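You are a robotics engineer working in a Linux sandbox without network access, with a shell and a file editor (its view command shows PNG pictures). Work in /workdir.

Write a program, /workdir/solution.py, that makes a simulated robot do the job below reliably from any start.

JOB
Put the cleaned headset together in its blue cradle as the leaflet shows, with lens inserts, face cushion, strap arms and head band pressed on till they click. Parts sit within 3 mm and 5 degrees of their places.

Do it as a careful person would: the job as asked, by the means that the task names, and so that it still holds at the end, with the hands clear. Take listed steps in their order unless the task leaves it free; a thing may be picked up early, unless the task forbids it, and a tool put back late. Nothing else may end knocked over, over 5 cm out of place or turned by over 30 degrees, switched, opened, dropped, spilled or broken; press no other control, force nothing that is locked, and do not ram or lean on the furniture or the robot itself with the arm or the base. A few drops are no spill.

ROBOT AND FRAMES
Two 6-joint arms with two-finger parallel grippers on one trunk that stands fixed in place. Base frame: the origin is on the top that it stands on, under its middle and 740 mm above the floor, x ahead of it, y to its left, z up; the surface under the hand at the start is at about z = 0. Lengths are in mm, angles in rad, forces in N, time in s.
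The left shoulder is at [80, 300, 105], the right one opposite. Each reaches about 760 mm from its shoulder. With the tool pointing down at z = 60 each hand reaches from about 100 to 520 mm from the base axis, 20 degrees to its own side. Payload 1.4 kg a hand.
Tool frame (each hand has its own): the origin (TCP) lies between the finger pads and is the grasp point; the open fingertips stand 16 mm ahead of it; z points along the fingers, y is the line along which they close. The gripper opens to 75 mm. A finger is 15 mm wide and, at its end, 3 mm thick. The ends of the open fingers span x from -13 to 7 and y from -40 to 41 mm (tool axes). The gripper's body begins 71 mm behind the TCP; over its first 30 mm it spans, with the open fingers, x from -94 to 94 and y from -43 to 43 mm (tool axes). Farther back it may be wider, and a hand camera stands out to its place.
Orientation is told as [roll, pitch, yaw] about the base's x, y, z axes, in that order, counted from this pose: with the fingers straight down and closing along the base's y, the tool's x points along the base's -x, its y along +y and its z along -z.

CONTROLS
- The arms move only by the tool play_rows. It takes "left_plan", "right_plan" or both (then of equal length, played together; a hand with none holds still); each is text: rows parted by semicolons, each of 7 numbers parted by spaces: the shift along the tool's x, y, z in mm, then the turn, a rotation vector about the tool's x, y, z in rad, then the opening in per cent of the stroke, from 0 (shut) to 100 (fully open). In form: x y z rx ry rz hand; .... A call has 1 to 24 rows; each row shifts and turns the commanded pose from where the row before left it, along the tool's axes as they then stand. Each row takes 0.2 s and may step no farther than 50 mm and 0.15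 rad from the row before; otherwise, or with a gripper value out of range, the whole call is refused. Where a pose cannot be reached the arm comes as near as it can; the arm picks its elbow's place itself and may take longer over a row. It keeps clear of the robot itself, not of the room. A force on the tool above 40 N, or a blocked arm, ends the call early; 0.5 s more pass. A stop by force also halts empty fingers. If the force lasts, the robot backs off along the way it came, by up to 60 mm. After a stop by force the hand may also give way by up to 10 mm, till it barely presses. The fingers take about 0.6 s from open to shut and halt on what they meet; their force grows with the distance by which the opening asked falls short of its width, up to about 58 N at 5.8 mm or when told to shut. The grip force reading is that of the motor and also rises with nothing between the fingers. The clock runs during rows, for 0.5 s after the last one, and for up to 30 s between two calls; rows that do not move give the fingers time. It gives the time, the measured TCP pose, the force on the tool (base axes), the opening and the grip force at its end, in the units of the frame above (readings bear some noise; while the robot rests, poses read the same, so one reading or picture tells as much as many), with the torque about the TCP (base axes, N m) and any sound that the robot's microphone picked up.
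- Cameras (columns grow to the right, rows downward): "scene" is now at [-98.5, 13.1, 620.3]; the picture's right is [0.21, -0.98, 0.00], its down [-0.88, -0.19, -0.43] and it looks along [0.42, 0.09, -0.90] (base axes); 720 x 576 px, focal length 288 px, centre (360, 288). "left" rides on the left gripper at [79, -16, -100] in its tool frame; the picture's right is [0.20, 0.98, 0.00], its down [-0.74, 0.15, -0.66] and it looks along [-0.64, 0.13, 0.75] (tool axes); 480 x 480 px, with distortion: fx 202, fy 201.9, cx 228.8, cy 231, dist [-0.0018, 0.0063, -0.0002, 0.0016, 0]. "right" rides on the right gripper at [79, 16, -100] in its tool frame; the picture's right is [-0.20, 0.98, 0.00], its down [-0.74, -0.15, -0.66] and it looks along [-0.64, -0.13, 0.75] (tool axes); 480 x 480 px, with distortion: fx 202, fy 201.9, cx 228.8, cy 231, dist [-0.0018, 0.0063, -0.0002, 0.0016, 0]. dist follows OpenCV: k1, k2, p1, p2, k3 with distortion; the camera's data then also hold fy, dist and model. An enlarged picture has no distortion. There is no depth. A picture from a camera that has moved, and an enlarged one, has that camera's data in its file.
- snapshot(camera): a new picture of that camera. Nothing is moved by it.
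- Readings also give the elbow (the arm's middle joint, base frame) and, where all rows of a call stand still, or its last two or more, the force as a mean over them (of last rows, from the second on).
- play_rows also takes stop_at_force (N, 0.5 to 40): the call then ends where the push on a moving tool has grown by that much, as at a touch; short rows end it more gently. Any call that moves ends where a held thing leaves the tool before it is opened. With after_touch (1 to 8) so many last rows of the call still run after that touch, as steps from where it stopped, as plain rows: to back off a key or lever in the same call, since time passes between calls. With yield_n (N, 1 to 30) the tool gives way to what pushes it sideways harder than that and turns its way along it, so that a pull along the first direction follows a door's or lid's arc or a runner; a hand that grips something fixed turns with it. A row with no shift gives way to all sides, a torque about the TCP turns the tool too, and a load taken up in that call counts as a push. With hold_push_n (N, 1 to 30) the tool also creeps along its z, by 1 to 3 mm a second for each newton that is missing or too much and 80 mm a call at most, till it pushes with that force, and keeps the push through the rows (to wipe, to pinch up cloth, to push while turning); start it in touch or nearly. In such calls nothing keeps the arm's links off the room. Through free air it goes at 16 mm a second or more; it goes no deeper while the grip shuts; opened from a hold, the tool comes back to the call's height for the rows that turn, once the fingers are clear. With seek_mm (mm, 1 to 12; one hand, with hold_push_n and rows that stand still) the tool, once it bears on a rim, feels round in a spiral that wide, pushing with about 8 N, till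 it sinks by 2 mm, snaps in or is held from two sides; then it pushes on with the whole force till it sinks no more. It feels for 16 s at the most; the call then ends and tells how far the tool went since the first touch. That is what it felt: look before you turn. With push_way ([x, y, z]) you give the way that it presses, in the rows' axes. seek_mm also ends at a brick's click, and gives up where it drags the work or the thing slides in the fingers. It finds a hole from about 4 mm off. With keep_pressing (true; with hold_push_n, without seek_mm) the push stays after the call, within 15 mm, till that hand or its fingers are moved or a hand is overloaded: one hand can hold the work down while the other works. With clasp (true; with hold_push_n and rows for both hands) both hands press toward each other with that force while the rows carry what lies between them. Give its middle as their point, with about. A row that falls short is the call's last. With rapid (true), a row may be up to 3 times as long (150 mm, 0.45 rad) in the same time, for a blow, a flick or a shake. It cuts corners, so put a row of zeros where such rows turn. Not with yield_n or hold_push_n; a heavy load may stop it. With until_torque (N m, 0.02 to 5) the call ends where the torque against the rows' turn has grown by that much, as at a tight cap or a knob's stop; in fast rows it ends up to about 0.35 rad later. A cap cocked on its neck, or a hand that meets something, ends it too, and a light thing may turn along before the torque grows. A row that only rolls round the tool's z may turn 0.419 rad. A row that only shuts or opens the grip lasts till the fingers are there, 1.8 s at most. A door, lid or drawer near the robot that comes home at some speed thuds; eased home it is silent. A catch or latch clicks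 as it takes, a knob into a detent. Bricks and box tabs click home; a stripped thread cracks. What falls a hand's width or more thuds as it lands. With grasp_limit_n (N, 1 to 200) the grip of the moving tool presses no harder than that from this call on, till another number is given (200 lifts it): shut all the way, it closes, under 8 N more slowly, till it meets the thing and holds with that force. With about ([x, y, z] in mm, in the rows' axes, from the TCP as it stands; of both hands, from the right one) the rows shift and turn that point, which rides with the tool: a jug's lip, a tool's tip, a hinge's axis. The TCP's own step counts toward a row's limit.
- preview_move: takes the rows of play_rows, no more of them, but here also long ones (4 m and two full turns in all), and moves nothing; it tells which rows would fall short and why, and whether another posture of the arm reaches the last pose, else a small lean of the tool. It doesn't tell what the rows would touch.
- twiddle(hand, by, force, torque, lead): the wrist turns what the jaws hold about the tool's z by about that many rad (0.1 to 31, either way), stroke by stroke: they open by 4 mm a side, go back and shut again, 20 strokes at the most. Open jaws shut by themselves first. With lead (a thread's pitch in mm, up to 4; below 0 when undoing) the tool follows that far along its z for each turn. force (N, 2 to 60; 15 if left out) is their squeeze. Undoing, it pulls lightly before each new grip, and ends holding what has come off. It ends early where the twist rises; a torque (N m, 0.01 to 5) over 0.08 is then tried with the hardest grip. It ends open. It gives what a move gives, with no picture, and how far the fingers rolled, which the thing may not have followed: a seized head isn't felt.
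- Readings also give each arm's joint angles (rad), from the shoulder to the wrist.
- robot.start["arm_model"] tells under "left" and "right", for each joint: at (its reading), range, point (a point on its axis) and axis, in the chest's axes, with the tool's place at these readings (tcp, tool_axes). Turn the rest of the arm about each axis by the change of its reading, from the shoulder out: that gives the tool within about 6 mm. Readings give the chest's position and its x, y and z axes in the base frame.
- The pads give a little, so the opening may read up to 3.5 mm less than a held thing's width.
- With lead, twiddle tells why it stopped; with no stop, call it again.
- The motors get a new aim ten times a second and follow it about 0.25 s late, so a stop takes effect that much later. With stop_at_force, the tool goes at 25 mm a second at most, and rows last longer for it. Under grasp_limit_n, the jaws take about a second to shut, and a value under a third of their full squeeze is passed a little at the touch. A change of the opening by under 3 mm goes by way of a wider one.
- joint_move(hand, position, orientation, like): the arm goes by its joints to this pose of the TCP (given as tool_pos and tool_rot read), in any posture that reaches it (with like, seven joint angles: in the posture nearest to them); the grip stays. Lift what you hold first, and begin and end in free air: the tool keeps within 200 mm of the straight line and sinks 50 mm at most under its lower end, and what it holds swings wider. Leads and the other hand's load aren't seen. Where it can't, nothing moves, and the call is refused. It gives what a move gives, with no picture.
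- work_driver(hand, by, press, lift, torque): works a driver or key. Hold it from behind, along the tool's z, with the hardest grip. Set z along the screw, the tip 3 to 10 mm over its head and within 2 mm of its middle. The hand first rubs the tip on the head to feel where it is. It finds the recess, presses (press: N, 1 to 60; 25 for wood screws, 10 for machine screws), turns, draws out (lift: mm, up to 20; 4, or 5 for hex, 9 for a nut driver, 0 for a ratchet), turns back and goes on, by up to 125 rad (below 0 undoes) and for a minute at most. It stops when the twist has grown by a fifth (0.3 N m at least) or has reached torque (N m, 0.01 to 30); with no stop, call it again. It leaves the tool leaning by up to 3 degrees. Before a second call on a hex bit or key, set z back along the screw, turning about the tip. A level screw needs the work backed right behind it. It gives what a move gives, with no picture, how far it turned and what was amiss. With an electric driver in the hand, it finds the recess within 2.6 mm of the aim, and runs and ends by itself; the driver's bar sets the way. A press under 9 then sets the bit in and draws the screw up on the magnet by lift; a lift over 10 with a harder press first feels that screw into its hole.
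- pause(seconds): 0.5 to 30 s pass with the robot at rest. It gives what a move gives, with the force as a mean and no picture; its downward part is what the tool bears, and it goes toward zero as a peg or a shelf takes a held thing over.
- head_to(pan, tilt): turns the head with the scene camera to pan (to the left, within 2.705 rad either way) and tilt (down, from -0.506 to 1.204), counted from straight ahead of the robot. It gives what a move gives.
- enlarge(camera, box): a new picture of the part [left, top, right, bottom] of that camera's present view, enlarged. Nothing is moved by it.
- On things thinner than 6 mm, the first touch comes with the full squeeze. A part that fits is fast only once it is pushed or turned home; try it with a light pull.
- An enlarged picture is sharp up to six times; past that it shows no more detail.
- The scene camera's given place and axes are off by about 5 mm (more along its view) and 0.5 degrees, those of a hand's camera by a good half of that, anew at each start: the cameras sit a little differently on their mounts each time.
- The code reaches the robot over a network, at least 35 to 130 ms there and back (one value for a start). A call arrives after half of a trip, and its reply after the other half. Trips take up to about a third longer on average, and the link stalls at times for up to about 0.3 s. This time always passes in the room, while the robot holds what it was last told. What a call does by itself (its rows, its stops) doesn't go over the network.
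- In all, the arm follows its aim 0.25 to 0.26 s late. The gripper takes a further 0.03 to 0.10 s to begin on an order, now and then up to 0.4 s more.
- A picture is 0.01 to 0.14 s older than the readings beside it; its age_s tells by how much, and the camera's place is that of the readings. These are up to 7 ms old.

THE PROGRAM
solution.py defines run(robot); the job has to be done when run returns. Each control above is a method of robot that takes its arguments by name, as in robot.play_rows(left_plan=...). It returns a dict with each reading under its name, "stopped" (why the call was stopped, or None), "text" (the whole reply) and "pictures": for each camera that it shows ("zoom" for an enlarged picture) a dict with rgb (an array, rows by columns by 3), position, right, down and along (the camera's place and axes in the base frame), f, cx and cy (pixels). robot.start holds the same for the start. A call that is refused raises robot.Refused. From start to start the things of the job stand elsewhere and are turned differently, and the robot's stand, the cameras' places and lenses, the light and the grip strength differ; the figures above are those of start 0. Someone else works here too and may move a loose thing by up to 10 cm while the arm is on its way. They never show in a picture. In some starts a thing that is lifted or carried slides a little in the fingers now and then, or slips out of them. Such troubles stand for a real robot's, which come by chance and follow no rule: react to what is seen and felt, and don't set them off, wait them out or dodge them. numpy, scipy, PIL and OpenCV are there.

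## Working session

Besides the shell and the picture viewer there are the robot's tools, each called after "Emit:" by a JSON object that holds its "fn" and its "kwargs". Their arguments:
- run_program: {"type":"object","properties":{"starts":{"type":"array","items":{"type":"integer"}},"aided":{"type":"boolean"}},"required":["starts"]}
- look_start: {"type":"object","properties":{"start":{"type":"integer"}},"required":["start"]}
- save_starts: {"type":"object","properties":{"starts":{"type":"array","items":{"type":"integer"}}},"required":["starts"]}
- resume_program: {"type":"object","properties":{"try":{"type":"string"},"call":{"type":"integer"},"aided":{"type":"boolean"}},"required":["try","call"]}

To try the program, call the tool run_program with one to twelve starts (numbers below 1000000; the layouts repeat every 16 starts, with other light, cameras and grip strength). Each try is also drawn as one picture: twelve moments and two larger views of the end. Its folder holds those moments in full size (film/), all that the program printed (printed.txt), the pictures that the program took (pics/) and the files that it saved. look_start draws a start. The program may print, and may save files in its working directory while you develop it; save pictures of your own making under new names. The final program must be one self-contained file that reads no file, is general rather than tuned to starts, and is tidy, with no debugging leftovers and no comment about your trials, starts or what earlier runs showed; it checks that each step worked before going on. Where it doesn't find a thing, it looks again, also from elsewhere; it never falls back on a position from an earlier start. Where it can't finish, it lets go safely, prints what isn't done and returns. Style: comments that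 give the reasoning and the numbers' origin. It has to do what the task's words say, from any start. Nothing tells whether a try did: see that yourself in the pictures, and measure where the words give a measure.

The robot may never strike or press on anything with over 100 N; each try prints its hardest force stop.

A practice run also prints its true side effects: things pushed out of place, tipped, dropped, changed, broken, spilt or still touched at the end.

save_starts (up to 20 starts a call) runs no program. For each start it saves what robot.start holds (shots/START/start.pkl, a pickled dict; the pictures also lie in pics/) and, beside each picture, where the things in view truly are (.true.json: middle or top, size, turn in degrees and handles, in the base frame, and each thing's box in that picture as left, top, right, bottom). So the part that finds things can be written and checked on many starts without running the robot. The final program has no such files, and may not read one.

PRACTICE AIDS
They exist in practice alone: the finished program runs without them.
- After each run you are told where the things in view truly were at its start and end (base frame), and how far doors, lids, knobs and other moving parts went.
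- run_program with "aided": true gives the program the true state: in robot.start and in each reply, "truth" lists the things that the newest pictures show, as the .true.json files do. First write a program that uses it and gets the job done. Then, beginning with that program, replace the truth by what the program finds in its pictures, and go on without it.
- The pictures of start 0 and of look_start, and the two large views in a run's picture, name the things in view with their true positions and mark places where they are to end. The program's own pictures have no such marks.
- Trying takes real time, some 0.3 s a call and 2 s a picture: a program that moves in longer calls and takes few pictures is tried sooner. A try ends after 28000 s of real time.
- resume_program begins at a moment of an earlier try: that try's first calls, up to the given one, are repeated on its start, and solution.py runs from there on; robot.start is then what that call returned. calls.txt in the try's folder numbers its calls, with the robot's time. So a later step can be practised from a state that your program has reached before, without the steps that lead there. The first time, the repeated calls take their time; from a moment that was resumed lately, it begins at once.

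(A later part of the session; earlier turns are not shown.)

```bash
cd /workdir; for s in 17 28 25; do echo "#### $s"; grep -v "^   " runs/018_start$s/log.txt | cut -c1-170 | tail -32; done
```

```text
#### 17
  confirm [93] head slotted block False [71, 30, 12, 9, 2, 9, 29, 11, 7, 12, 10, 11] [ 240.  -172.     0.    71.8] from guess 0
  confirm [94] head slotted block False [12, 14, 15, 10, 5, 2, 5, 6, 9, 7, 7, 8] [500.  236.    0.  -48.7] from guess 0
  confirm [95] head slotted block False [4, 2, 1, 29, 7, 8, 10, 5, 2, 2, 3, 4] [632.  276.    0.  119.7] from guess 0
  confirm [96] head slotted block False [26, 14, 30, 31, 11, 14, 12, 8, 9, 11, 13, 23] [548.  248.    0.  -72.7] from guess 0
  confirm [97] head strap arm True [72, 71] [537.2 -46.3   2.9 -71.7] from guess 4
the strap arm cannot be brought to its place
  confirm [98] head head band True [95] [ 362.5 -355.    -0.   -16.6] from guess 0
  confirm [99] head strap arm True [74] [537.3 -46.4   2.9 -71.7] from guess 0
the strap arm cannot be brought to its place
  confirm [100] head head band True [95] [ 362.6 -355.    -0.   -16.6] from guess 0
  confirm [101] head strap arm True [74] [537.3 -46.5   2.9 -71.7] from guess 0
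the strap arm cannot be brought to its place
  confirm [102] head head band True [95] [ 362.6 -355.    -0.   -16.6] from guess 0
  confirm [103] head strap arm True [74] [537.3 -46.8   2.9 -71.7] from guess 0
the strap arm cannot be brought to its place
  confirm [104] head head band True [94] [ 362.6 -355.    -0.1  -16.6] from guess 0
  confirm [105] head strap arm True [72] [537.3 -46.9   2.9 -71.7] from guess 0
the strap arm cannot be brought to its place
  confirm [106] head head band True [94] [ 362.6 -355.    -0.1  -16.6] from guess 0
  confirm [107] head strap arm True [75] [537.3 -46.8   2.9 -71.7] from guess 0
the strap arm cannot be brought to its place
  confirm [108] head head band True [95] [ 362.6 -355.    -0.1  -16.6] from guess 0
  confirm [109] head strap arm True [74] [537.3 -46.8   2.9 -71.7] from guess 0
the strap arm cannot be brought to its place
  confirm [110] head head band True [95] [ 362.6 -355.    -0.1  -16.6] from guess 0
  confirm [111] head strap arm True [74] [537.3 -46.8   2.9 -71.7] from guess 0
the strap arm cannot be brought to its place
  confirm [112] head head band True [95] [ 362.6 -355.    -0.1  -16.6] from guess 0
  confirm [113] head strap arm True [74] [537.3 -46.6   2.9 -71.7] from guess 0
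the strap arm cannot be brought to its place
the strap arm will not go on, and the later parts must wait for it
Not fitted: strap arm, head band
#### 28
  confirm [112] head strap arm True [99] [ 388.1 -226.7    8.2  -89.9] from guess 0
the strap arm cannot be brought to its place
  confirm [113] head head band True [94] [ 146.9 -177.2   -0.3  -98.9] from guess 0
  confirm [114] head strap arm True [75] [530.5 166.    2.9 -70.9] from guess 0
  confirm [115] head strap arm True [99] [ 388.  -226.7    8.3  -89.9] from guess 0
the strap arm cannot be brought to its place
  confirm [116] head head band True [94] [ 146.9 -177.2   -0.3  -98.9] from guess 0
  confirm [117] head strap arm True [76] [530.5 166.    2.9 -70.9] from guess 0
  confirm [118] head strap arm True [99] [ 387.8 -226.6    8.4  -89.9] from guess 0
the strap arm cannot be brought to its place
  confirm [119] head head band True [94] [ 146.9 -177.2   -0.3  -98.9] from guess 0
  confirm [120] head strap arm True [76] [530.5 166.    2.9 -70.9] from guess 0
  confirm [121] head strap arm True [99] [ 387.5 -226.4    8.4  -89.9] from guess 0
the strap arm cannot be brought to its place
  confirm [122] head head band True [94] [ 146.9 -177.2   -0.3  -98.9] from guess 0
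  confirm [123] head strap arm True [76] [530.5 166.1   2.9 -70.9] from guess 0
  confirm [124] head strap arm True [100] [ 387.3 -226.3    8.5  -90. ] from guess 0
the strap arm cannot be brought to its place
  confirm [125] head head band True [94] [ 146.9 -177.2   -0.4  -98.9] from guess 0
  confirm [126] head strap arm True [76] [530.5 166.    2.9 -70.9] from guess 0
  confirm [127] head strap arm True [99] [ 387.1 -226.2    8.6  -90. ] from guess 0
the strap arm cannot be brought to its place
  confirm [128] head head band True [93] [ 146.9 -177.2   -0.4  -98.9] from guess 0
  confirm [129] head strap arm True [78] [530.5 165.9   2.9 -70.9] from guess 0
  confirm [130] head strap arm True [99] [ 386.9 -226.1    8.7  -90. ] from guess 0
the strap arm cannot be brought to its place
  confirm [131] head head band True [93] [ 146.9 -177.2   -0.4  -98.9] from guess 0
  confirm [132] head strap arm True [76] [530.5 166.    2.9 -70.9] from guess 0
  confirm [133] head strap arm True [99] [ 386.7 -226.     8.8  -90. ] from guess 0
the strap arm cannot be brought to its place
the strap arm will not go on, and the later parts must wait for it
Not fitted: strap arm, strap arm, head band
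#### 25
  confirm [64] head spacer frame True [92] [ 296.4  556.7    0.  -134.6] from guess 0
  confirm lens insert hidden [156.1 390.9]
== lens insert [156.1 390.9 -21.1] left w 46 lean 15 seat [320.7 223.3  53.1 -89.9] t 272.9 real 283
left arm: a row fell short
  confirm [65] head head band True [95] [ 203.1 -152.7   -0.4 -114.8] from guess 0
  confirm [66] head strap arm True [91] [264.2  40.4   7.8 -93.7] from guess 0
  confirm [67] head strap arm True [95] [267.1  96.    8.1 -93.7] from guess 0
  confirm [68] head face cushion True [95] [415.4 -94.    0.1 -25.8] from guess 0
  confirm [69] head spacer frame True [92] [ 296.4  556.7    0.  -134.5] from guess 0
  confirm lens insert hidden [156.1 390.9]
== lens insert [156.1 390.9 -36.1] left w 46 lean 15 seat [320.7 223.3  53.1 -89.9] t 285.6 real 297
  sight [70]  1 ins98 | [ 4.  -1.5  0.6  0.1  0.1 -0.1] 
  sight [71]  1 ins98 | [-0.2 -0.6 -1.2  0.3 -0.1  0. ] 
left arm: a row fell short
  confirm [72] head head band True [95] [ 203.1 -152.7   -0.4 -114.8] from guess 0
  confirm [73] head strap arm True [91] [264.1  40.4   7.8 -93.8] from guess 0
  confirm [74] head strap arm True [97] [267.   96.    8.2 -93.7] from guess 0
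  confirm [75] head face cushion True [95] [415.4 -94.    0.1 -25.8] from guess 0
  confirm [76] head spacer frame True [92] [ 296.4  556.7    0.  -134.5] from guess 0
  confirm lens insert hidden [155.4 390.8]
== lens insert [155.4 390.8  83.5] left w 46 lean 0 seat [320.7 223.3  53.1 -89.9] t 306.8 real 314
left arm: a row fell short
  confirm [77] head head band True [95] [ 203.1 -152.7   -0.4 -114.8] from guess 0
  confirm [78] head strap arm True [91] [264.1  40.4   7.8 -93.7] from guess 0
  confirm [79] head strap arm True [95] [266.7  95.9   8.2 -93.7] from guess 0
  confirm [80] head face cushion True [94] [415.4 -94.    0.1 -25.8] from guess 0
  confirm [81] head spacer frame True [92] [ 296.4  556.7    0.  -134.5] from guess 0
  confirm lens insert hidden [155.4 390.8]
== lens insert [155.4 390.8 -21.5] left w 46 lean 15 seat [320.7 223.3  53.1 -89.9] t 318.6 real 325
left arm: a row fell short
the lens insert will not go on, and the later parts must wait for it
Not fitted: lens insert, spacer frame, face cushion, strap arm, strap arm, head band
```

```bash
cd /workdir; echo "#### 17"; grep -v "^   " runs/018_start17/log.txt | cut -c1-190 | sed -n '1,22p'; echo ...; grep -n "== strap" -A24 runs/018_start17/log.txt | grep -v "^[0-9]*-   " | cut -c1-190 | head -40; echo "#### 28"; grep -v "^   " runs/018_start28/log.txt | cut -c1-190 | sed -n '1,30p'; echo "#### 25"; grep -v "^   " runs/018_start25/log.txt | cut -c1-190 | sed -n '1,50p'
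```

```text
#### 17
zoom keys ['stopped', 'text', '1.01 times; it has an f, cx and cy of its own', 'pictures']
  fit [1] gri98 [ 0.3 -2.5  4.7  0.   0.1  0.3]
  fit [2] gri98 [2.4 0.3 0.9 0.  0.1 0.1]
 look_round head for ['head band', 'strap arm', 'strap arm', 'face cushion', 'spacer frame', 'lens insert', 'lens insert']
  confirm [3] head cradle True [93, 78] [309.1  46.1  -0.  -90.3] from guess 9
  fit [4] lea79 [ 2.9 37.4  0.   0.   0.   0.7]
  confirm [5] head head band True [93] [ 362.5 -355.1   -0.   -16.6] from guess 7
  confirm [6] head slotted block True [88] [ 226.7 -108.9    0.   -96.2] from guess 10
  confirm [7] head face cushion True [97, 87] [ 361.6 -157.     0.   175.3] from guess 3
  confirm [8] head spacer frame True [86, 80] [411.8 311.4   0.   28.6] from guess 1
  confirm [9] head lens insert True [96] [160.8  80.4  -0.  146.4] from guess 1
  confirm [10] head lens insert True [96] [452.   73.8  -0.  145.5] from guess 2
  sight [11]  1 cra91 vis86 ban98 blo96 cus79 ins94 ins91 | [-3.3 -9.  -4.2 -1.3 -3.4  2. ] 
  sight [12]  1 cra94 vis92 blo82 arm90 arm89 cus97 fra96 ins0 ins90 | [ 8.8 -9.   1.2  2.8  2.4  1. ] 
  confirm [13] head head band True [95] [ 362.5 -355.1   -0.   -16.6] from guess 1
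  confirm [14] head strap arm True [97] [ 220.5 -164.5    8.   -96.4] from guess 1
  confirm [15] head strap arm True [98] [ 226.6 -108.8    7.8  -96.1] from guess 1
  confirm [16] head face cushion True [98] [ 361.6 -157.     0.   175.3] from guess 0
  confirm [17] head spacer frame True [87] [411.8 311.4   0.   28.6] from guess 0
  confirm [18] head lens insert True [94] [160.8  80.5  -0.  149.9] from guess 1
  confirm [19] head lens insert True [94] [452.   73.6  -0.  148.5] from guess 1
== lens insert [452.   73.6 148.5] left w 46 lean 15 seat [313.1  13.9  53.  -90.3] t 38.9 real 62
...
103:== strap arm [ 225.7 -108.5  -96.3] left w 6 lean 43 seat [309.5 137.8  23.1 -90.2] t 264.5 real 304
104-  sight [76]  1 cra90 vis76 blo73 arm93 arm93 cus88 fra97 ins0 | [ 3.9 -3.4  5.8 -1.7  0.4  1. ] 
105-  sight [77]  1 cra93 vis68 blo73 arm93 arm93 cus84 fra93 ins0 | [ 0.3 -0.2  0.1 -0.   0.1 -0. ] 
106-  sight [78]  1 cra94 vis68 blo81 arm97 arm94 cus87 fra94 ins0 | [ 0.2 -0.4 -1.8  0.3 -0.   0. ] 
108- held 5.2 off plan [ 0.   1.1 -0.6 -0.4 -0.2  0.8]
109-  feel [79]  2 arm96 | [0. 0. 0. 0. 0. 0.] [-1.1 -1.  -0.1  0.1 -0.  -0.4]
110-  sight [80, 81]  4 cus92/97 arm82/100 cra98 vis76 ins92 ins90 fra95 | [ 1.5  2.2 -0.3 -1.7  0.3  1.2] [-0.  -0.1  0.   0.   0.  -0. ]
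111-  sight [82, 83]  2 cra96/97 vis96/82 cus85/96 fra97/96 ins77/88 arm91/100 ins93 | [ 0.1  0.5 -0.4  0.2 -0.1  0.1] [-0.1  0.1  0.   0.1 -0.  -0.1]
112-  sight [84]  2 arm89 cra100 vis96 cus92 fra87 ins82 ins86 | [ 0.1  1.2  1.5 -0.   0.5 -0.3] [ 0. -0.  0.  0.  0. -0.]
113-  sight [85, 86]  2 cra100/96 vis89/83 cus92/97 fra86/95 ins82/81 ins86/92 arm92/97 | [ 0.1  0.3  0.2 -0.   0.1 -0.1] [ 0.1  0.1 -0.  -0.  -0.  -0.1]
116-  sight [87, 88]  2 cra100/97 vis85/82 cus86/96 fra94/97 ins76/80 ins86/91 arm92/0 | [-0.2  0.8  0.3  0.   0.1  0.1] [-0. -0. -0. -0.  0. -0.]
118- fit_on  off [-0.1  0.7  0.6 -0.1 -0.  -0.2] F [2.2, -2.6, 5.6] clicks 0 t 318.8
119-  >> 321.0 heard snap
120- press  off [-1.   0.  -0.5  0.1  0.2 -0.3] F [2.3, -3.1, 8.5] clicks 1 t 321.0
121-  confirm [89] head head band True [94] [ 362.6 -355.    -0.   -16.6] from guess 0
122-  confirm [90] head strap arm False [53] [ 220.5 -164.2    8.7  -96.5] from guess 0
123- look_round head for ['strap arm']
124-  confirm [91] head strap arm False [3] [ 227.5 -109.1    7.9  -95.9] from guess 0
125-  confirm [92] head strap arm False [55] [ 221.8 -164.8    7.9  -95.9] from guess 0
126-  confirm [93] head slotted block False [71, 30, 12, 9, 2, 9, 29, 11, 7, 12, 10, 11] [ 240.  -172.     0.    71.8] from guess 0
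127-  confirm [94] head slotted block False [12, 14, 15, 10, 5, 2, 5, 6, 9, 7, 7, 8] [500.  236.    0.  -48.7] from guess 0
#### 28
zoom keys ['stopped', 'text', '1.01 times; it has an f, cx and cy of its own', 'pictures']
  fit [1] gri100 [-2.1  0.5  1.1 -0.   0.   0.3]
  fit [2] gri97 [ 2.1  1.5  5.8 -0.   0.1 -0.1]
 look_round head for ['head band', 'strap arm', 'strap arm', 'face cushion', 'spacer frame', 'lens insert', 'lens insert']
  confirm [3] head cradle True [93, 78] [306.2 -47.9  -0.  -89.5] from guess 2
  fit [4] lea89 [-20.6  35.8  -0.   -0.   -0.    0.1]
  confirm [5] head head band True [94] [ 147.2 -177.2   -0.   -98.8] from guess 3
  confirm [6] head slotted block False [78] [ 400.  -232.     0.   -97.3] from guess 0
  confirm [7] head slotted block False [80] [ 392.  -288.     0.    76.6] from guess 0
  confirm [8] head slotted block False [18] [ 440.  -252.     0.  -135.6] from guess 0
  confirm [9] head slotted block False [25] [ 352.  -268.     0.    49.3] from guess 0
  confirm [10] head strap arm False [37, 31] [ 410.9 -289.5    2.9  -27.8] from guess 0
  confirm [11] head strap arm False [28, 30] [ 524.2 -284.9    2.9  117.9] from guess 0
  confirm [12] head strap arm True [77, 68] [530.3 166.2   2.9 -70.9] from guess 10
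  confirm [13] head slotted block True [30, 90, 27, 22, 32, 21, 21, 48, 19, 14, 16, 20] [ 390.9 -227.6    0.1  -89. ] from guess 7
  confirm [14] head face cushion True [98, 95] [ 426.5 -441.2    0.    38.5] from guess 3
  confirm [15] head spacer frame True [93, 81] [ 380.6  266.3   -0.  -133.6] from guess 2
  confirm [16] head lens insert True [94] [126.9  31.6  -0.  -30.1] from guess 1
  confirm [17] head lens insert True [100] [ 233.3  332.1   -0.  -119. ] from guess 1
  sight [18]  1 cra93 vis87 blo89 arm94 cus53 | [14.5 -0.6 -0.3  0.7  2.5 -7.4] 
  sight [19]  1 cra96 vis90 ban88 arm0 fra96 | [ 1.4  5.3 -1.9  1.  -1.6  0.2] 
  confirm [20] head head band True [95] [ 147.2 -177.2   -0.1  -98.8] from guess 0
  confirm [21] head strap arm True [76] [530.2 166.    2.9 -70.9] from guess 0
  confirm [22] head strap arm True [95] [ 390.5 -227.7    7.9  -89.7] from guess 0
  confirm [23] head face cushion True [97] [ 426.5 -441.2    0.    38.6] from guess 1
  confirm [24] head spacer frame True [93] [ 380.6  266.3    0.  -133.6] from guess 1
  confirm [25] head lens insert True [87] [127.   31.5  -0.  -26.3] from guess 0
  confirm [26] head lens insert True [98] [ 233.3  332.    -0.  -115.1] from guess 0
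== lens insert [ 233.3  332.  -115.1] left w 46 lean 0 seat [310.1 -15.8  53.  -89.6] t 42.8 real 77
  sight [27]  1 ins100 | [-5.  -7.1 -3.2  0.9 -0.7  0.3] 
#### 25
zoom keys ['stopped', 'text', '1.01 times; it has an f, cx and cy of its own', 'pictures']
  fit [1] gri100 [-0.6  0.1 -3.5  0.   0.   0. ]
  fit [2] gri100 [ 1.9 -1.2 -3.   0.   0.  -0.1]
 look_round head for ['head band', 'strap arm', 'strap arm', 'face cushion', 'spacer frame', 'lens insert', 'lens insert']
  confirm [3] head cradle True [70, 91] [316.8 255.3  -0.  -90. ] from guess 1
  fit [4] lea84 [-20.6  16.5  -0.    0.   -0.    3. ]
  confirm [5] head head band True [91] [ 203.  -152.6   -0.  -114.9] from guess 5
  confirm [6] head slotted block True [89] [269.4  96.4  -0.  -93.8] from guess 7
  confirm [7] head face cushion True [95, 86] [415.4 -94.1   0.  -25.8] from guess 2
  confirm [8] head spacer frame True [80, 90] [ 296.5  556.6    0.  -134.5] from guess 3
  confirm [9] head lens insert True [93] [169.5 155.   -0.  147.2] from guess 2
 look_round head for ['lens insert']
 look_round head for ['lens insert']
 look_round head for ['lens insert']
 look_round head for ['lens insert']
 look_round head for ['lens insert']
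  sight [10]  1 cra85 vis87 blo94 | [-4.6  4.7  0.   1.8 -1.7  0.3] 
  sight [11]  1 cra94 vis84 blo89 arm83 arm80 fra98 ins96 | [ 3.  -3.7  3.4 -2.6  3.6  2.2] 
  confirm [12] head head band True [92] [ 203.  -152.6   -0.1 -114.8] from guess 0
  confirm [13] head strap arm True [90] [265.5  40.5   7.9 -93.8] from guess 0
  confirm [14] head strap arm True [93] [269.2  96.4   8.  -93.8] from guess 1
  confirm [15] head face cushion True [94] [415.4 -94.    0.  -25.8] from guess 0
  confirm [16] head spacer frame True [90] [ 296.5  556.6    0.  -134.6] from guess 0
  confirm [17] head lens insert True [92] [169.5 155.   -0.  151. ] from guess 0
 look_round head for ['lens insert']
 look_round left for ['lens insert']
 look_round right for ['lens insert']
 look_round head for ['lens insert']
 look_round left for ['lens insert']
  confirm [18] left lens insert True [97] [174.1 148.3  -0.   31.1] from guess 2
== lens insert [174.1 148.3  31.1] left w 46 lean 0 seat [321.  287.4  53.1 -90. ] t 117.7 real 119
  sight [19]  1 ins8 ins94 | [ 0.4 -1.7  2.6 -0.3 -2.3  0.2] 
  sight [20]  1 ins9 ins92 | [ 0.4 -0.6 -0.3  0.  -0.3 -0. ] 
  sight [21]  1 ins7 ins84 | [-0.5  0.8  0.1 -0.  -0.  -0.1] 
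 held 43.9 off plan [ 0.1 -0.1  0.4  0.2 -0.   0.8]
  feel [22]  3 ins76 | [0. 0. 0. 0. 0. 0.] [ 0.3  0.3 -0.6 -0.3 -0.2  0.2]
  sight [23]  2 ins95 cra92 vis91 fra99 | [ 1.7 -3.7 -0.6 -0.5 -0.2  0.4] [0. 0. 0. 0. 0. 0.]
  sight [24]  2 ins94 cra93 vis88 fra100 | [-0.5  0.8 -0.2 -0.3 -0.3  0.1] [ 0.  0.  0. -0.  0.  0.]
  sight [25, 26]  2 cra94/96 vis88/88 fra100 ins89/91 | [-0.2 -0.3 -0.4  0.   0.  -0.1] [ 0.  -0.1 -0.1 -0.   0.  -0. ]
  sight [27, 28]  2 cra95/96 vis87/88 fra100 ins93/0 | [ 0.4  0.4  0.2 -0.1  0.1  0.1] [ 0.   0.1 -0.1 -0.  -0.   0. ]
 fit_on  off [ 0.7  0.2 -0.8  0.1  0.1 -0.3] F [6.5, -0.8, 4.1] clicks 0 t 159.2
  >> 167.2 heard snap
 press  off [ 0.9  1.5 -2.7  0.2 -0.4 -0.1] F [3.6, -2.3, 25.2] clicks 1 t 167.2
  >> 168.4 heard pop
  confirm [29] head head band True [94] [ 203.  -152.6   -0.1 -114.8] from guess 0
  confirm [30] head strap arm True [90] [265.2  40.5   7.9 -93.8] from guess 0
  confirm [31] head strap arm True [96] [268.7  96.3   8.  -93.7] from guess 0
  confirm [32] head face cushion True [94] [415.5 -94.    0.  -25.8] from guess 0
  confirm [33] head spacer frame True [91] [ 296.4  556.7    0.  -134.6] from guess 0
  confirm [34] head lens insert False [0] [169.6 155.   -0.  151. ] from guess 0
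```

```bash
cd /workdir; grep -h "heard" runs/01[4-8]*/log.txt | awk '{$1="";$2="";print}' | sort | uniq -c; grep -n -B12 -A3 "pop" runs/01[4-8]*/log.txt | cut -c1-200 | head -60; ls runs/018_start25 | grep -v "^o[0-9]"
```

```text
      7   heard pop
    171   heard snap
      1   heard thud
runs/015_start21/log.txt-79- held 44.2 off plan [ 0.2  0.3 -0.3  0.  -0.   0. ]
runs/015_start21/log.txt-80-  feel [55]  3 ins76 | [0. 0. 0. 0. 0. 0.] [ 0.2 -0.1 -0.5 -0.2 -0.3  0.1]
runs/015_start21/log.txt-81-  sight [56]  2 cra96 vis91 ins0 ins89 | [ 1.   0.3 -0.2  0.1 -0.3 -0.2] [ 0. -0.  0. -0.  0. -0.]
runs/015_start21/log.txt-82-  sight [57]  4 cra97 vis85 ins0 ins82 | [ 1.6  0.3  1.4 -0.1  0.1  0.2] [ 0. -0. -0. -0. -0. -0.]
runs/015_start21/log.txt-83-  sight [58, 59]  4 cra96/97 vis84/82 ins0/100 ins83/89 | [ 0.7 -0.6 -0.1  0.   0.1  0.1] [ 0.1 -0.1 -0.  -0.   0.  -0. ]
runs/015_start21/log.txt-84-   miss 0.8 11.7 F [-4.9, -0.2, -0.9]
runs/015_start21/log.txt-85-   lowered to [ 0.1  0.5 -0.1] clicks 0
runs/015_start21/log.txt-86-  sight [60, 61]  4 cra97/95 vis87/82 ins0/100 ins81/87 | [-0.5 -0.1 -0.2 -0.  -0.1 -0.1] [-0.   0.  -0.1 -0.  -0.   0. ]
runs/015_start21/log.txt-87-   miss 1.0 0.3 F [0.6, -1.6, 4.1]
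runs/015_start21/log.txt-88- fit_on  off [1.  0.2 0.3 0.1 0.  0.3] F [0.6, -1.6, 4.1] clicks 0 t 208.6
runs/015_start21/log.txt-89-  >> 212.1 heard snap
runs/015_start21/log.txt-90- press  off [ 1.5  0.5 -1.5  0.2 -0.1  0.3] F [2.2, -2.0, 11.9] clicks 1 t 212.1
runs/015_start21/log.txt:91:  >> 215.2 heard pop
runs/015_start21/log.txt-92-  confirm [62] head head band [96] [ 421.1   15.9   -0.  -107.1] from guess 0
runs/015_start21/log.txt-93-  confirm [63] head strap arm [89] [251.8   3.7   8.  125.9] from guess 0
runs/015_start21/log.txt-94-  confirm [64] head strap arm [88] [218.8  49.    8.  125.8] from guess 0
--
runs/016_start23/log.txt-51-  feel [38]  2 ins89 | [0. 0. 0. 0. 0. 0.] [-0.   0.7 -1.3  0.1 -0.1 -0.1]
runs/016_start23/log.txt-52-  sight [39]  2 cra95 vis89 arm94 arm0 blo88 ins96 | [-1.3 -2.2  1.1  0.5  0.4 -0.1] [-0. -0. -0.  0. -0. -0.]
runs/016_start23/log.txt-53-  sight [40]  2 cra94 vis87 arm0 arm0 blo92 ins96 | [-0.5 -0.4 -0.4  0.1  0.  -0. ] [-0. -0. -0.  0. -0. -0.]
runs/016_start23/log.txt-54-   trim left [-0.6 -0.3 -0.1] leeway 0.63
runs/016_start23/log.txt-55-  sight [41, 42]  3 cra90/92 vis89/81 ins93/92 | [ 0.2  0.5  0.6 -0.1  0.1 -0. ] [ 0.1  0.  -0.1  0.  -0.1 -0. ]
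runs/016_start23/log.txt-56-   miss 0.8 10.3 F [4.2, 1.2, 2.0]
runs/016_start23/log.txt-57-   lowered to [1.3 0.  0.5] clicks 0
runs/016_start23/log.txt-58-  sight [43, 44]  3 cra92/93 vis93/80 ins94/89 | [ 0.3  0.4 -0.1 -0.1 -0.   0. ] [ 0.1 -0.  -0.1 -0.  -0.  -0. ]
runs/016_start23/log.txt-59-   miss 0.9 0.5 F [5.5, 1.4, 3.0]
runs/016_start23/log.txt-60- fit_on  off [ 0.9  0.1  0.5  0.1 -0.2 -0.1] F [5.5, 1.4, 3.0] clicks 0 t 155.4
runs/016_start23/log.txt-61-  >> 161.2 heard snap
runs/016_start23/log.txt-62- press  off [-0.5 -0.2 -2.4  0.  -0.3 -0. ] F [4.2, 1.2, 18.4] clicks 1 t 161.2
runs/016_start23/log.txt:63:  >> 162.6 heard pop
runs/016_start23/log.txt-64-  confirm [45] head head band [95] [ 332.1 -387.    -0.     3.3] from guess 0
runs/016_start23/log.txt-65-  confirm [46] head strap arm [94] [ 494.  -304.4    8.   -42.4] from guess 1
runs/016_start23/log.txt-66-  confirm [47] head strap arm [100] [ 535.7 -341.4    8.   -41.6] from guess 1
--
runs/016_start25/log.txt-59-   trim left [ 0.3 -0.2 -0.4] leeway 0.34
runs/016_start25/log.txt-60-  sight [38, 39]  3 cra91/96 vis85/87 ins94/98 | [-0.6  0.8  0.5 -0.  -0.2 -0. ] [ 0.1  0.1 -0.1  0.   0.1 -0. ]
runs/016_start25/log.txt-61-   miss 1.3 10.2 F [-1.9, -0.2, -1.4]
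runs/016_start25/log.txt-62-   trim left [ 0.7 -0.3 -0.7] leeway 0.34
runs/016_start25/log.txt-63-  sight [40, 41]  3 cra91/97 vis84/87 ins93/98 | [ 0.3 -0.  -0.1 -0.  -0.   0. ] [ 0.1 -0.  -0.1  0.   0.1 -0. ]
runs/016_start25/log.txt-64-   miss 0.4 10.5 F [-2.3, 0.6, -0.9]
runs/016_start25/log.txt-65-   lowered to [ 1.7  0.2 -1.1] clicks 0
runs/016_start25/log.txt-66-  sight [42, 43]  3 cra91/96 vis82/86 ins87/98 | [ 1.1 -0.8 -0.3  0.1  0.3  0.1] [ 0.   0.  -0.1  0.   0.   0. ]
runs/016_start25/log.txt-67-   miss 0.5 -0.7 F [5.8, -0.7, 3.9]
runs/016_start25/log.txt-68- fit_on  off [ 0.4  0.3 -0.7  0.   0.1 -0.1] F [5.8, -0.7, 3.9] clicks 0 t 240.2
runs/016_start25/log.txt-69-  >> 247.2 heard snap
runs/016_start25/log.txt-70- press  off [ 0.9 -0.5 -2.  -0.1 -0.2 -0.1] F [3.7, 0.4, 20.9] clicks 1 t 247.2
runs/016_start25/log.txt:71:  >> 248.4 heard pop
runs/016_start25/log.txt-72-  confirm [44] head head band [95] [ 203.  -152.6   -0.2 -114.8] from guess 0
runs/016_start25/log.txt-73-  confirm [45] head strap arm [95] [269.   96.5   8.  -93.9] from guess 0
runs/016_start25/log.txt-74-  confirm [46] head strap arm [89] [265.6  40.5   8.  -93.9] from guess 0
--
runs/016_start31/log.txt-64- held 44.1 off plan [-0.8 -1.6  0.3  0.1 -0.4  0.4]
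runs/016_start31/log.txt-65-  feel [51]  3 ins75 | [0. 0. 0. 0. 0. 0.] [ 0.4  1.9 -0.7 -0.3 -0.4 -0.1]
runs/016_start31/log.txt-66-  sight [52]  2 cra95 vis95 cus100 fra0 ins93 ins96 | [ 2.9 -0.9  0.9  0.  -0.1  0.4] [ 0.1  0.   0.  -0.   0.  -0. ]
runs/016_start31/log.txt-67-  sight [53]  2 cra96 vis91 fra0 ins95 ins89 | [-0.8 -1.2 -1.1  0.3 -0.  -0.2] [-0.  0. -0. -0.  0. -0.]
runs/016_start31/log.txt-68-  sight [54, 55]  3 cra94/97 vis93/81 ins96/100 ins96/85 | [-0.2  0.3 -0.1 -0.1  0.   0. ] [ 0.1 -0.1 -0.  -0.   0.1 -0. ]
runs/016_start31/log.txt-69-   miss 0.1 12.2 F [-3.6, 1.6, -2.3]
runs/016_start31/log.txt-70-   lowered to [ 0.8 -0.3 -0.1] clicks 0
runs/016_start31/log.txt-71-  sight [56, 57]  4 cra95/98 vis91/79 ins96/100 ins90/77 | [-0.   0.9  0.8 -0.2  0.   0.1] [-0.   0.  -0.1 -0.  -0.   0. ]
runs/016_start31/log.txt-72-   miss 0.7 -0.8 F [6.9, -4.3, 2.5]
calls.txt
film
film.png
log.txt
pics
printed.txt
solution.py
views.pkl
```

```bash
cd /workdir; grep -v "^   " runs/018_start25/log.txt | cut -c1-190 | sed -n '50,72p'; grep -h "press \|fit_on" runs/018*/log.txt | awk '{print}' | grep -c .; for s in 16 32 48 17 28 25 29 21 23 26 18 46; do echo "## $s"; grep -E "^==|^ press" runs/018_start$s/log.txt | awk '/^==/{n=$2} /^ press/{print n, $0}' | grep lens | cut -c1-120; done
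```

```text
  confirm [34] head lens insert False [0] [169.6 155.   -0.  151. ] from guess 0
 look_round head for ['lens insert']
 look_round left for ['lens insert']
 look_round right for ['lens insert']
 look_round head for ['lens insert']
 look_round left for ['lens insert']
 look_round right for ['lens insert']
  confirm lens insert hidden [136. 388.]
  confirm [35] right lens insert True [100] [159.8 391.3   0.  -64.1] from guess 18
== lens insert [159.8 391.3 -64.1] left w 46 lean 0 seat [320.7 223.3  53.1 -89.9] t 200.9 real 203
  sight [36]  1 ins98 | [-20.3  14.9  -1.6  -0.1  -0.4  -0.5] 
left arm: a row fell short
  confirm [37] head head band True [95] [ 203.1 -152.6   -0.2 -114.8] from guess 0
  confirm [38] head strap arm True [90] [264.9  40.5   7.9 -93.7] from guess 0
  confirm [39] head strap arm True [96] [268.3  96.3   8.  -93.8] from guess 0
  confirm [40] head face cushion True [95] [415.5 -94.    0.  -25.8] from guess 0
  confirm [41] head spacer frame True [91] [ 296.4  556.7    0.  -134.5] from guess 0
  confirm lens insert hidden [157.7 391.1]
== lens insert [157.7 391.1 -35. ] left w 46 lean 15 seat [320.7 223.3  53.1 -89.9] t 213.9 real 218
  sight [42]  1 ins97 | [  6.2 -21.   -0.2  -0.4  -0.3  -0.7] 
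left arm: a row fell short
  confirm [43] head head band True [95] [ 203.1 -152.6   -0.2 -114.8] from guess 0
  confirm [44] head strap arm True [92] [264.7  40.4   7.9 -93.7] from guess 0
154
## 16
lens  press  off [ 0.5  0.  -0.6  0.1  0.3 -0.3] F [-2.7, 0.7, 8.6] clicks 1 t 153.4
lens  press  off [ 0.4  0.4 -0.3  0.  -0.2  0.1] F [-0.1, -1.6, 5.3] clicks 1 t 202.5
## 32
lens  press  off [ 2.2  0.4 -0.9  0.1 -0.4 -0. ] F [6.6, -4.8, 4.6] clicks 1 t 143.6
lens  press  off [ 0.2  0.1 -0.5 -0.   0.1 -0.2] F [6.8, -3.2, 4.0] clicks 1 t 198.8
## 48
lens  press  off [ 0.2 -0.1 -0.7 -0.   0.1 -0.1] F [8.1, -1.2, 2.9] clicks 1 t 156.2
lens  press  off [ 0.9  0.3 -1.1 -0.1 -0.  -0.2] F [1.6, -0.2, 9.7] clicks 1 t 214.8
## 17
lens  press  off [ 0.6  0.5 -1.3  0.1 -0.2  0.1] F [6.7, -6.4, 6.3] clicks 1 t 88.6
lens  press  off [ 0.7 -0.3 -1.2 -0.1 -0.4 -0.1] F [-2.8, -0.4, 8.1] clicks 1 t 141.4
## 28
lens  press FAIL off [ 0.7  0.5 -0.4  0.2  0.1 -0.1] F [-0.4, 0.2, 4.8] clicks 0 t 97.9
lens  press  off [ 0.3  0.8 -1.1  0.6  0.2  0.1] F [7.0, -5.3, 5.2] clicks 1 t 119.1
lens  press  off [ 1.4  0.4 -0.6  0.  -0.1 -0.2] F [-2.7, -0.8, 2.1] clicks 1 t 177.5
## 25
lens  press  off [ 0.9  1.5 -2.7  0.2 -0.4 -0.1] F [3.6, -2.3, 25.2] clicks 1 t 167.2
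## 29
lens  press  off [ 1.   0.2 -1.3 -0.1 -0.2 -0. ] F [0.1, -0.4, 8.3] clicks 1 t 94.4
lens  press  off [ 0.8  0.5 -0.5  0.3 -0.2 -0. ] F [3.3, -3.6, 2.3] clicks 1 t 159.9
## 21
lens  press  off [ 1.4  0.5 -1.3  0.2 -0.3 -0.1] F [1.1, -1.4, 5.9] clicks 1 t 143.8
lens  press  off [ 0.7 -0.1 -1.1  0.1  0.1 -0.2] F [-0.7, -1.0, 7.3] clicks 1 t 194.8
## 23
lens  press  off [ 1.4 -0.2  0.1 -0.1  0.1 -0.1] F [6.9, 0.7, 2.6] clicks 1 t 148.8
lens  press  off [ 0.6 -0.2 -0.8  0.1  0.1  0. ] F [6.2, 3.0, 1.7] clicks 1 t 193.4
## 26
lens  press  off [ 0.8 -0.  -1.9 -0.  -0.2 -0.2] F [-1.4, -1.0, 6.6] clicks 1 t 87.5
lens  press  off [ 0.  -0.8 -0.4  0.2  0.   0.3] F [5.9, -5.1, 4.5] clicks 1 t 139.3
## 18
lens  press  off [ 1.4 -0.7 -0.3 -0.2  0.1  0.2] F [6.8, -0.6, 3.0] clicks 1 t 102.0
lens  press  off [ 1.6  0.5 -0.9 -0.2 -0.3 -0.4] F [-0.4, 0.4, 7.7] clicks 1 t 161.9
## 46
lens  press  off [ 0.7  0.5 -0.7  0.5 -0.4 -0.1] F [6.2, -4.6, 4.4] clicks 1 t 86.6
lens  press  off [ 2.  -0.1 -2.4  0.1 -0.3 -0. ] F [5.0, -5.1, 6.6] clicks 1 t 144.2
```

```bash
cd /workdir; for f in $(grep -l "pop" runs/01[4-8]*/log.txt); do echo "## $f"; grep -E "^==|^ press|heard|^ held|^ fit_on" $f | grep -B5 -A3 "pop" | cut -c1-140; done
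```

```text
## runs/015_start21/log.txt
== lens insert [ 312.9  515.2 -162.5] left w 46 lean 0 seat [307.2 225.3  53.  -89.7] t 172.3 real 148
 held 44.2 off plan [ 0.2  0.3 -0.3  0.  -0.   0. ]
 fit_on  off [1.  0.2 0.3 0.1 0.  0.3] F [0.6, -1.6, 4.1] clicks 0 t 208.6
  >> 212.1 heard snap
 press  off [ 1.5  0.5 -1.5  0.2 -0.1  0.3] F [2.2, -2.0, 11.9] clicks 1 t 212.1
  >> 215.2 heard pop
== spacer frame [170.  490.8   5.1] left w 7.7 lean 0 seat [303.1 257.2  53.  -89.7] t 221.4 real 199
 held 6.9 off plan [-0.5 -0.3 -0.6  0.1  0.1  0.1]
 fit_on  off [-0.4 -0.2  0.1  0.1  0.1  0.1] F [-0.9, -1.6, 5.5] clicks 0 t 264.3
## runs/016_start23/log.txt
== lens insert [ 518.9 -223.9  -36.5] right w 46 lean 15 seat [ 355.1 -193.8   53.   -45.1] t 90.7 real 125
 held 44.5 off plan [ 1.6 -1.2  1.7  0.   0.6  0.2]
 fit_on  off [ 0.9  0.1  0.5  0.1 -0.2 -0.1] F [5.5, 1.4, 3.0] clicks 0 t 155.4
  >> 161.2 heard snap
 press  off [-0.5 -0.2 -2.4  0.  -0.3 -0. ] F [4.2, 1.2, 18.4] clicks 1 t 161.2
  >> 162.6 heard pop
== lens insert [ 226.1 -296.9  -22.5] right w 46 lean 0 seat [ 310.  -148.5   53.1  -45.1] t 171.2 real 237
 held 44.2 off plan [ 0.2  1.5 -0.2  0.   0.  -0.1]
 fit_on  off [ 0.4 -0.4 -0.2 -0.7  0.4  0.5] F [7.7, 5.3, 2.3] clicks 0 t 210.1
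## runs/016_start25/log.txt
== lens insert [173.4 147.7   0.9] left w 46 lean 0 seat [321.  287.4  53.1 -90. ] t 166.8 real 154
 held 44.3 off plan [ 0.2 -0.1  1.9  0.1  0.   0. ]
 fit_on  off [ 0.4  0.3 -0.7  0.   0.1 -0.1] F [5.8, -0.7, 3.9] clicks 0 t 240.2
  >> 247.2 heard snap
 press  off [ 0.9 -0.5 -2.  -0.1 -0.2 -0.1] F [3.7, 0.4, 20.9] clicks 1 t 247.2
  >> 248.4 heard pop
== lens insert [171.5 151.4 153.7] left w 46 lean 0 seat [320.7 223.4  53.1 -89.9] t 256.7 real 272
== lens insert [156.9 394.  -46.9] left w 46 lean 15 seat [320.7 223.4  53.1 -89.9] t 298.5 real 304
== lens insert [154.6 394.   87.3] left w 46 lean 15 seat [320.7 223.4  53.1 -89.9] t 314.0 real 321
## runs/016_start31/log.txt
== lens insert [142.4 114.1 115.4] left w 46 lean 0 seat [321.3  86.4  53.  -89.7] t 121.3 real 160
 held 44.1 off plan [-0.8 -1.6  0.3  0.1 -0.4  0.4]
 fit_on  off [ 0.7  0.2 -0.8  0.  -0.1 -0.1] F [6.9, -4.3, 2.5] clicks 0 t 182.6
  >> 186.2 heard snap
 press  off [ 1.6  1.  -2.5  0.3 -0.3  0. ] F [4.5, -3.2, 8.6] clicks 1 t 186.2
  >> 187.5 heard pop
== spacer frame [425.7 349.8 -42.3] left w 7.7 lean 0 seat [317.4  54.5  53.  -89.8] t 198.3 real 265
 held 6.9 off plan [-0.5 -0.8 -0.4  0.2 -0.   0.2]
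 fit_on  off [-0.  -0.2  0.9  0.3  0.2 -0.2] F [4.1, -4.9, 1.6] clicks 0 t 244.9
## runs/016_start33/log.txt
== lens insert [161.1  87.2 141. ] left w 46 lean 0 seat [313.5  84.8  53.  -90.2] t 120.6 real 152
 held 44.2 off plan [-0.3 -1.1 -0.3  0.1 -0.   0.3]
 fit_on  off [ 0.4  0.1 -0.6  0.2  0.1  0.2] F [7.8, -5.2, 3.1] clicks 0 t 167.8
  >> 173.7 heard snap
 press  off [ 1.2  0.9 -1.4  0.2 -0.4  0.2] F [5.1, -3.9, 17.8] clicks 1 t 173.7
  >> 174.8 heard pop
== spacer frame [411.9 318.   28.6] left w 7.7 lean 15 seat [309.3  52.9  53.  -90.2] t 185.8 real 229
 held 7.0 off plan [ 0.9  0.1  0.2 -0.1  0.3  0.4]
 fit_on  off [ 0.2 -0.1 -0.   0.1 -0.  -0. ] F [2.9, -2.5, 6.6] clicks 0 t 221.8
## runs/018_start23/log.txt
== lens insert [ 224.8 -298.1  157.4] right w 46 lean 0 seat [ 308.8 -149.8   53.1  -45.2] t 158.8 real 206
 held 44.2 off plan [-0.1  0.4  0.4 -0.1  0.   1.7]
  >> 193.4 heard snap
 fit_on  off [ 0.6 -0.2 -0.8  0.1  0.1  0. ] F [6.2, 3.0, 1.7] clicks 1 t 193.4
 press  off [ 0.6 -0.2 -0.8  0.1  0.1  0. ] F [6.2, 3.0, 1.7] clicks 1 t 193.4
  >> 194.5 heard pop
== spacer frame [229.1 142.3  31.4] right w 7.7 lean 15 seat [ 328.6 -175.3   53.   -45.2] t 205.4 real 254
 held 6.8 off plan [ 0.5  0.9  0.3  0.1 -0.4 -0.8]
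 fit_on  off [ 0.2  0.2  1.4  0.1 -0.1 -0. ] F [0.6, 1.7, 2.8] clicks 0 t 269.9
## runs/018_start25/log.txt
== lens insert [174.1 148.3  31.1] left w 46 lean 0 seat [321.  287.4  53.1 -90. ] t 117.7 real 119
 held 43.9 off plan [ 0.1 -0.1  0.4  0.2 -0.   0.8]
 fit_on  off [ 0.7  0.2 -0.8  0.1  0.1 -0.3] F [6.5, -0.8, 4.1] clicks 0 t 159.2
  >> 167.2 heard snap
 press  off [ 0.9  1.5 -2.7  0.2 -0.4 -0.1] F [3.6, -2.3, 25.2] clicks 1 t 167.2
  >> 168.4 heard pop
== lens insert [159.8 391.3 -64.1] left w 46 lean 0 seat [320.7 223.3  53.1 -89.9] t 200.9 real 203
== lens insert [157.7 391.1 -35. ] left w 46 lean 15 seat [320.7 223.3  53.1 -89.9] t 213.9 real 218
== lens insert [156.1 391.7  84.4] left w 46 lean 0 seat [320.7 223.3  53.1 -89.9] t 232.6 real 236
```

```bash
cd /workdir; grep -n -i -E "pop|snap" runs/018_start25/calls.txt | head; awk -F' ' '{print}' runs/018_start25/calls.txt | grep -n -E "16[5-9]\.[0-9]" | cut -c1-260 | head -12; head -5 runs/018_start25/calls.txt | cut -c1-200; cat runs/018_start25/printed.txt | tail -5 | cut -c1-300
```

```text
82:82 166.0 s play_rows
83:83 167.2 s play_rows
84:84 168.4 s play_rows
1 3.8 s play_rows
2 3.9 s enlarge
3 7.7 s play_rows
4 7.8 s enlarge
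5 11.1 s play_rows
left arm: a row fell short
left arm: a row fell short
left arm: a row fell short
the lens insert will not go on, and the later parts must wait for it
Not fitted: lens insert, spacer frame, face cushion, strap arm, strap arm, head band | t 331.5 real 330
```

```bash
cd /workdir; cp solution.py /tmp/sol_018.py; sed -n 74,90p runs/018_start25/calls.txt | tr '\n' ';'; cat > solution.py <<'E'
import numpy as np
def show(robot,tag,r):
    s=robot.snapshot(camera='scene')
    T=[t for t in s['truth'] if 'lens' in t['name'] and t['centre'][2]>30] if isinstance(s['truth'],list) else s['truth']
    print(tag,r.get('heard'),r['left_tool_pos'],r['left_force'],r['left_width'],[{k:v for k,v in t.items() if k not in('box','name')} for t in T])
def run(robot):
    show(robot,'start',robot.start)
    r=robot.play_rows(left_plan=';'.join(['0 0 0 0 0 0 0']*4));show(robot,'wait',r)
    r=robot.play_rows(left_plan=';'.join(['0 0 0 0 0 0 80']*6));show(robot,'open',r)
    r=robot.play_rows(left_plan=';'.join(['0 0 -10 0 0 0 80']*6));show(robot,'up',r)
E
```

```text
74 157.8 s play_rows;75 159.2 s play_rows;76 159.3 s enlarge;77 159.4 s enlarge;78 161.2 s play_rows;79 162.4 s play_rows;80 163.6 s play_rows;81 164.8 s play_rows;82 166.0 s play_rows;83 167.2 s play_rows;84 168.4 s play_rows;85 170.4 s play_rows;86 172.6 s play_rows;87 176.5 s play_rows;88 176.6 s enlarge;89 177.0 s enlarge;90 177.2 s enlarge;
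```

Emit:
{"fn": "resume_program", "kwargs": {"try": "018_start25", "call": 83, "aided": true}}

```text
start 25: the program ran to its end; ended at 173 s after 7 calls; force stops 0; side effects: none; picture: runs/019_start25/film.png
truly, at the start (base frame, mm): spacer frame middle [290.0, 551.0, 5.0], turned -135.0 degrees; lens insert middle [163.0, 150.0, 7.0], turned 31.0 degrees; strap arm middle [263.0, 91.0, 68.0], turned -94.0 degrees; strap arm middle [259.0, 36.0, 68.0], turned -94.0 degrees; face cushion middle [409.0, -99.0, 16.0], turned -26.0 degrees; head band middle [197.0, -158.0, 46.0], turned 65.0 degrees; slotted block middle [261.0, 63.0, 15.0], turned -94.0 degrees; headset visor middle [310.0, 250.0, 39.0], turned -90.0 degrees
truly, at the end (base frame, mm): spacer frame middle [290.0, 551.0, 5.0], turned -135.0 degrees; lens insert middle [314.0, 282.0, 60.0], turned 19.0 degrees; strap arm middle [263.0, 91.0, 68.0], turned -94.0 degrees; strap arm middle [259.0, 36.0, 68.0], turned -94.0 degrees; face cushion middle [409.0, -99.0, 16.0], turned -26.0 degrees; head band middle [197.0, -158.0, 46.0], turned 65.0 degrees; headset visor middle [310.0, 250.0, 39.0], turned -90.0 degrees; slotted block middle [261.0, 63.0, 15.0], turned -94.0 degrees; leaflet middle [596.0, 275.0, 133.0], turned -87.0 degrees
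start snap [315.2, 284.8, 66.2] [2.0, -1.8, 24.0] 43.9 [{'centre': [314.0, 282.0, 60.0], 'size': [46.0, 46.0, 13.0], 'yaw': 19.0, 'tilt': 1, 'foot_top_z': [53.0, 67.0]}]
wait pop [315.3, 284.8, 66.2] [2.5, -3.1, 24.3] 43.9 [{'centre': [314.0, 282.0, 60.0], 'size': [46.0, 46.0, 13.0], 'yaw': 19.0, 'tilt': 1, 'foot_top_z': [53.0, 67.0]}]
open snap [318.3, 279.4, 66.6] [3.8, -2.9, 25.4] 59.6 [{'centre': [314.0, 282.0, 60.0], 'size': [46.0, 46.0, 13.0], 'yaw': 19.0, 'tilt': 0, 'foot_top_z': [53.0, 66.0]}]
up None [318.7, 286.0, 88.9] [-4.6, 0.8, -3.1] 59.9 [{'centre': [314.0, 282.0, 60.0], 'size': [46.0, 46.0, 13.0], 'yaw': 19.0, 'tilt': 0, 'foot_top_z': [53.0, 66.0]}]
```

```bash
cd /workdir; cat > solution.py <<'E'
import numpy as np
def show(robot,tag,r):
    s=robot.snapshot(camera='scene')
    T=[t for t in s['truth'] if 'lens' in t['name'] and t['centre'][2]>30]
    print(tag,repr(r.get('heard')),r['left_tool_pos'],r['left_force'],r['left_width'],[(t['centre'],t['tilt'],t['foot_top_z']) for t in T],[l for l in r['text'].split('\n') if 'heard' in l])
def run(robot):
    show(robot,'start',robot.start)
    r=robot.play_rows(left_plan=';'.join(['0 0 2 0 0 0 0']*3+['0 0 0 0 0 0 0']*12+['0 0 0 0 0 0 80']*6));show(robot,'all',r)
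    r=robot.play_rows(left_plan=';'.join(['0 0 -10 0 0 0 80']*6));show(robot,'up',r)
E
```

```text
(no output)
```

Emit:
{"fn": "resume_program", "kwargs": {"try": "018_start25", "call": 82, "aided": true}}

```text
start 25: the program ran to its end; ended at 173 s after 5 calls; force stops 0; side effects: none; picture: runs/020_start25/film.png
truly, at the start (base frame, mm): spacer frame middle [290.0, 551.0, 5.0], turned -135.0 degrees; lens insert middle [163.0, 150.0, 7.0], turned 31.0 degrees; strap arm middle [263.0, 91.0, 68.0], turned -94.0 degrees; strap arm middle [259.0, 36.0, 68.0], turned -94.0 degrees; face cushion middle [409.0, -99.0, 16.0], turned -26.0 degrees; head band middle [197.0, -158.0, 46.0], turned 65.0 degrees; slotted block middle [261.0, 63.0, 15.0], turned -94.0 degrees; headset visor middle [310.0, 250.0, 39.0], turned -90.0 degrees
truly, at the end (base frame, mm): spacer frame middle [290.0, 551.0, 5.0], turned -135.0 degrees; lens insert middle [314.0, 282.0, 60.0], turned 19.0 degrees; strap arm middle [263.0, 91.0, 68.0], turned -94.0 degrees; strap arm middle [259.0, 36.0, 68.0], turned -94.0 degrees; face cushion middle [409.0, -99.0, 16.0], turned -26.0 degrees; head band middle [197.0, -158.0, 46.0], turned 65.0 degrees; headset visor middle [310.0, 250.0, 39.0], turned -90.0 degrees; slotted block middle [261.0, 63.0, 15.0], turned -94.0 degrees; leaflet middle [596.0, 275.0, 133.0], turned -87.0 degrees
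start None [315.7, 284.6, 66.8] [4.0, -1.7, 21.4] 43.9 [([314.0, 282.0, 60.0], 1, [53.0, 67.0])] []
all 'pop' [317.9, 278.9, 66.5] [3.7, -1.6, 24.3] 59.6 [([314.0, 282.0, 60.0], 0, [53.0, 66.0])] ['heard: pop']
up None [320.1, 284.9, 89.2] [-4.2, 0.3, -3.4] 59.9 [([314.0, 282.0, 60.0], 0, [53.0, 66.0])] []
```

```bash
cd /workdir; cat > solution.py <<'E'
import numpy as np
def show(robot,tag,r):
    s=robot.snapshot(camera='scene')
    T=[t for t in s['truth'] if 'lens' in t['name'] and t['centre'][2]>30]
    print(tag,repr(r.get('heard')),repr(s.get('heard')),r['left_tool_pos'],r['left_force'],r['left_width'],[(t['centre'],t['tilt'],t['foot_top_z']) for t in T])
def run(robot):
    def go(tag,rows,**k):
        r=robot.play_rows(left_plan=';'.join(rows),**k);show(robot,tag,r)
    go('all',['0 0 2 0 0 0 0']*3+['0 0 0 0 0 0 0']*12+['0 0 0 0 0 0 80']*6)
    go('unload',['0 0 -6 0 0 0 80']*4+['0 0 0 0 0 0 80']*2)
    go('grip',['0 0 0 0 0 0 0']*6,grasp_limit_n=30)
    for i in range(7): go('pull',['0 0 -4 0 0 0 0','0 0 0 0 0 0 0'])
E
```

```text
(no output)
```

Emit:
{"fn": "resume_program", "kwargs": {"try": "018_start25", "call": 82, "aided": true}}

```text
start 25: the program ran to its end; ended at 184 s after 20 calls; force stops 0; side effects: hs lens0 is still touched; picture: runs/021_start25/film.png
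truly, at the start (base frame, mm): spacer frame middle [290.0, 551.0, 5.0], turned -135.0 degrees; lens insert middle [163.0, 150.0, 7.0], turned 31.0 degrees; strap arm middle [263.0, 91.0, 68.0], turned -94.0 degrees; strap arm middle [259.0, 36.0, 68.0], turned -94.0 degrees; face cushion middle [409.0, -99.0, 16.0], turned -26.0 degrees; head band middle [197.0, -158.0, 46.0], turned 65.0 degrees; slotted block middle [261.0, 63.0, 15.0], turned -94.0 degrees; headset visor middle [310.0, 250.0, 39.0], turned -90.0 degrees
truly, at the end (base frame, mm): spacer frame middle [290.0, 551.0, 5.0], turned -135.0 degrees; lens insert middle [316.0, 284.0, 71.0], turned 20.0 degrees; strap arm middle [263.0, 91.0, 68.0], turned -94.0 degrees; strap arm middle [259.0, 36.0, 68.0], turned -94.0 degrees; face cushion middle [409.0, -99.0, 16.0], turned -26.0 degrees; head band middle [197.0, -158.0, 46.0], turned 65.0 degrees; headset visor middle [310.0, 251.0, 39.0], turned -90.0 degrees; slotted block middle [261.0, 63.0, 15.0], turned -94.0 degrees; leaflet middle [596.0, 275.0, 133.0], turned -87.0 degrees
all None None [317.9, 278.9, 66.5] [3.7, -1.6, 24.3] 59.6 [([314.0, 282.0, 60.0], 0, [53.0, 66.0])]
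unload None None [319.4, 278.8, 68.5] [-3.4, -1.7, 6.2] 59.8 [([314.0, 282.0, 60.0], 0, [53.0, 66.0])]
grip 'snap' None [316.1, 284.6, 67.9] [-4.9, -2.0, 5.4] 44.3 [([314.0, 282.0, 60.0], 0, [53.0, 66.0])]
pull None None [316.0, 284.3, 68.0] [-7.5, -0.9, 3.0] 44.3 [([314.0, 282.0, 60.0], 0, [53.0, 66.0])]
pull None None [315.8, 284.2, 68.3] [-7.8, -0.8, 0.6] 44.3 [([314.0, 282.0, 60.0], 0, [53.0, 66.0])]
pull None None [315.8, 284.2, 68.8] [-6.4, 0.0, -2.0] 44.3 [([315.0, 282.0, 60.0], 0, [53.0, 67.0])]
pull None None [315.6, 284.3, 69.2] [-6.8, -0.4, -3.8] 44.3 [([315.0, 282.0, 60.0], 1, [53.0, 67.0])]
pull None None [315.5, 284.7, 70.1] [-7.9, 0.3, -6.5] 44.3 [([315.0, 282.0, 61.0], 1, [54.0, 68.0])]
pull 'pop' None [317.3, 285.8, 76.7] [-4.6, -0.8, -3.5] 44.3 [([316.0, 284.0, 68.0], 1, [61.0, 75.0])]
pull None None [316.3, 285.9, 79.4] [-3.5, -2.1, -2.9] 44.3 [([316.0, 284.0, 71.0], 1, [63.0, 78.0])]
```

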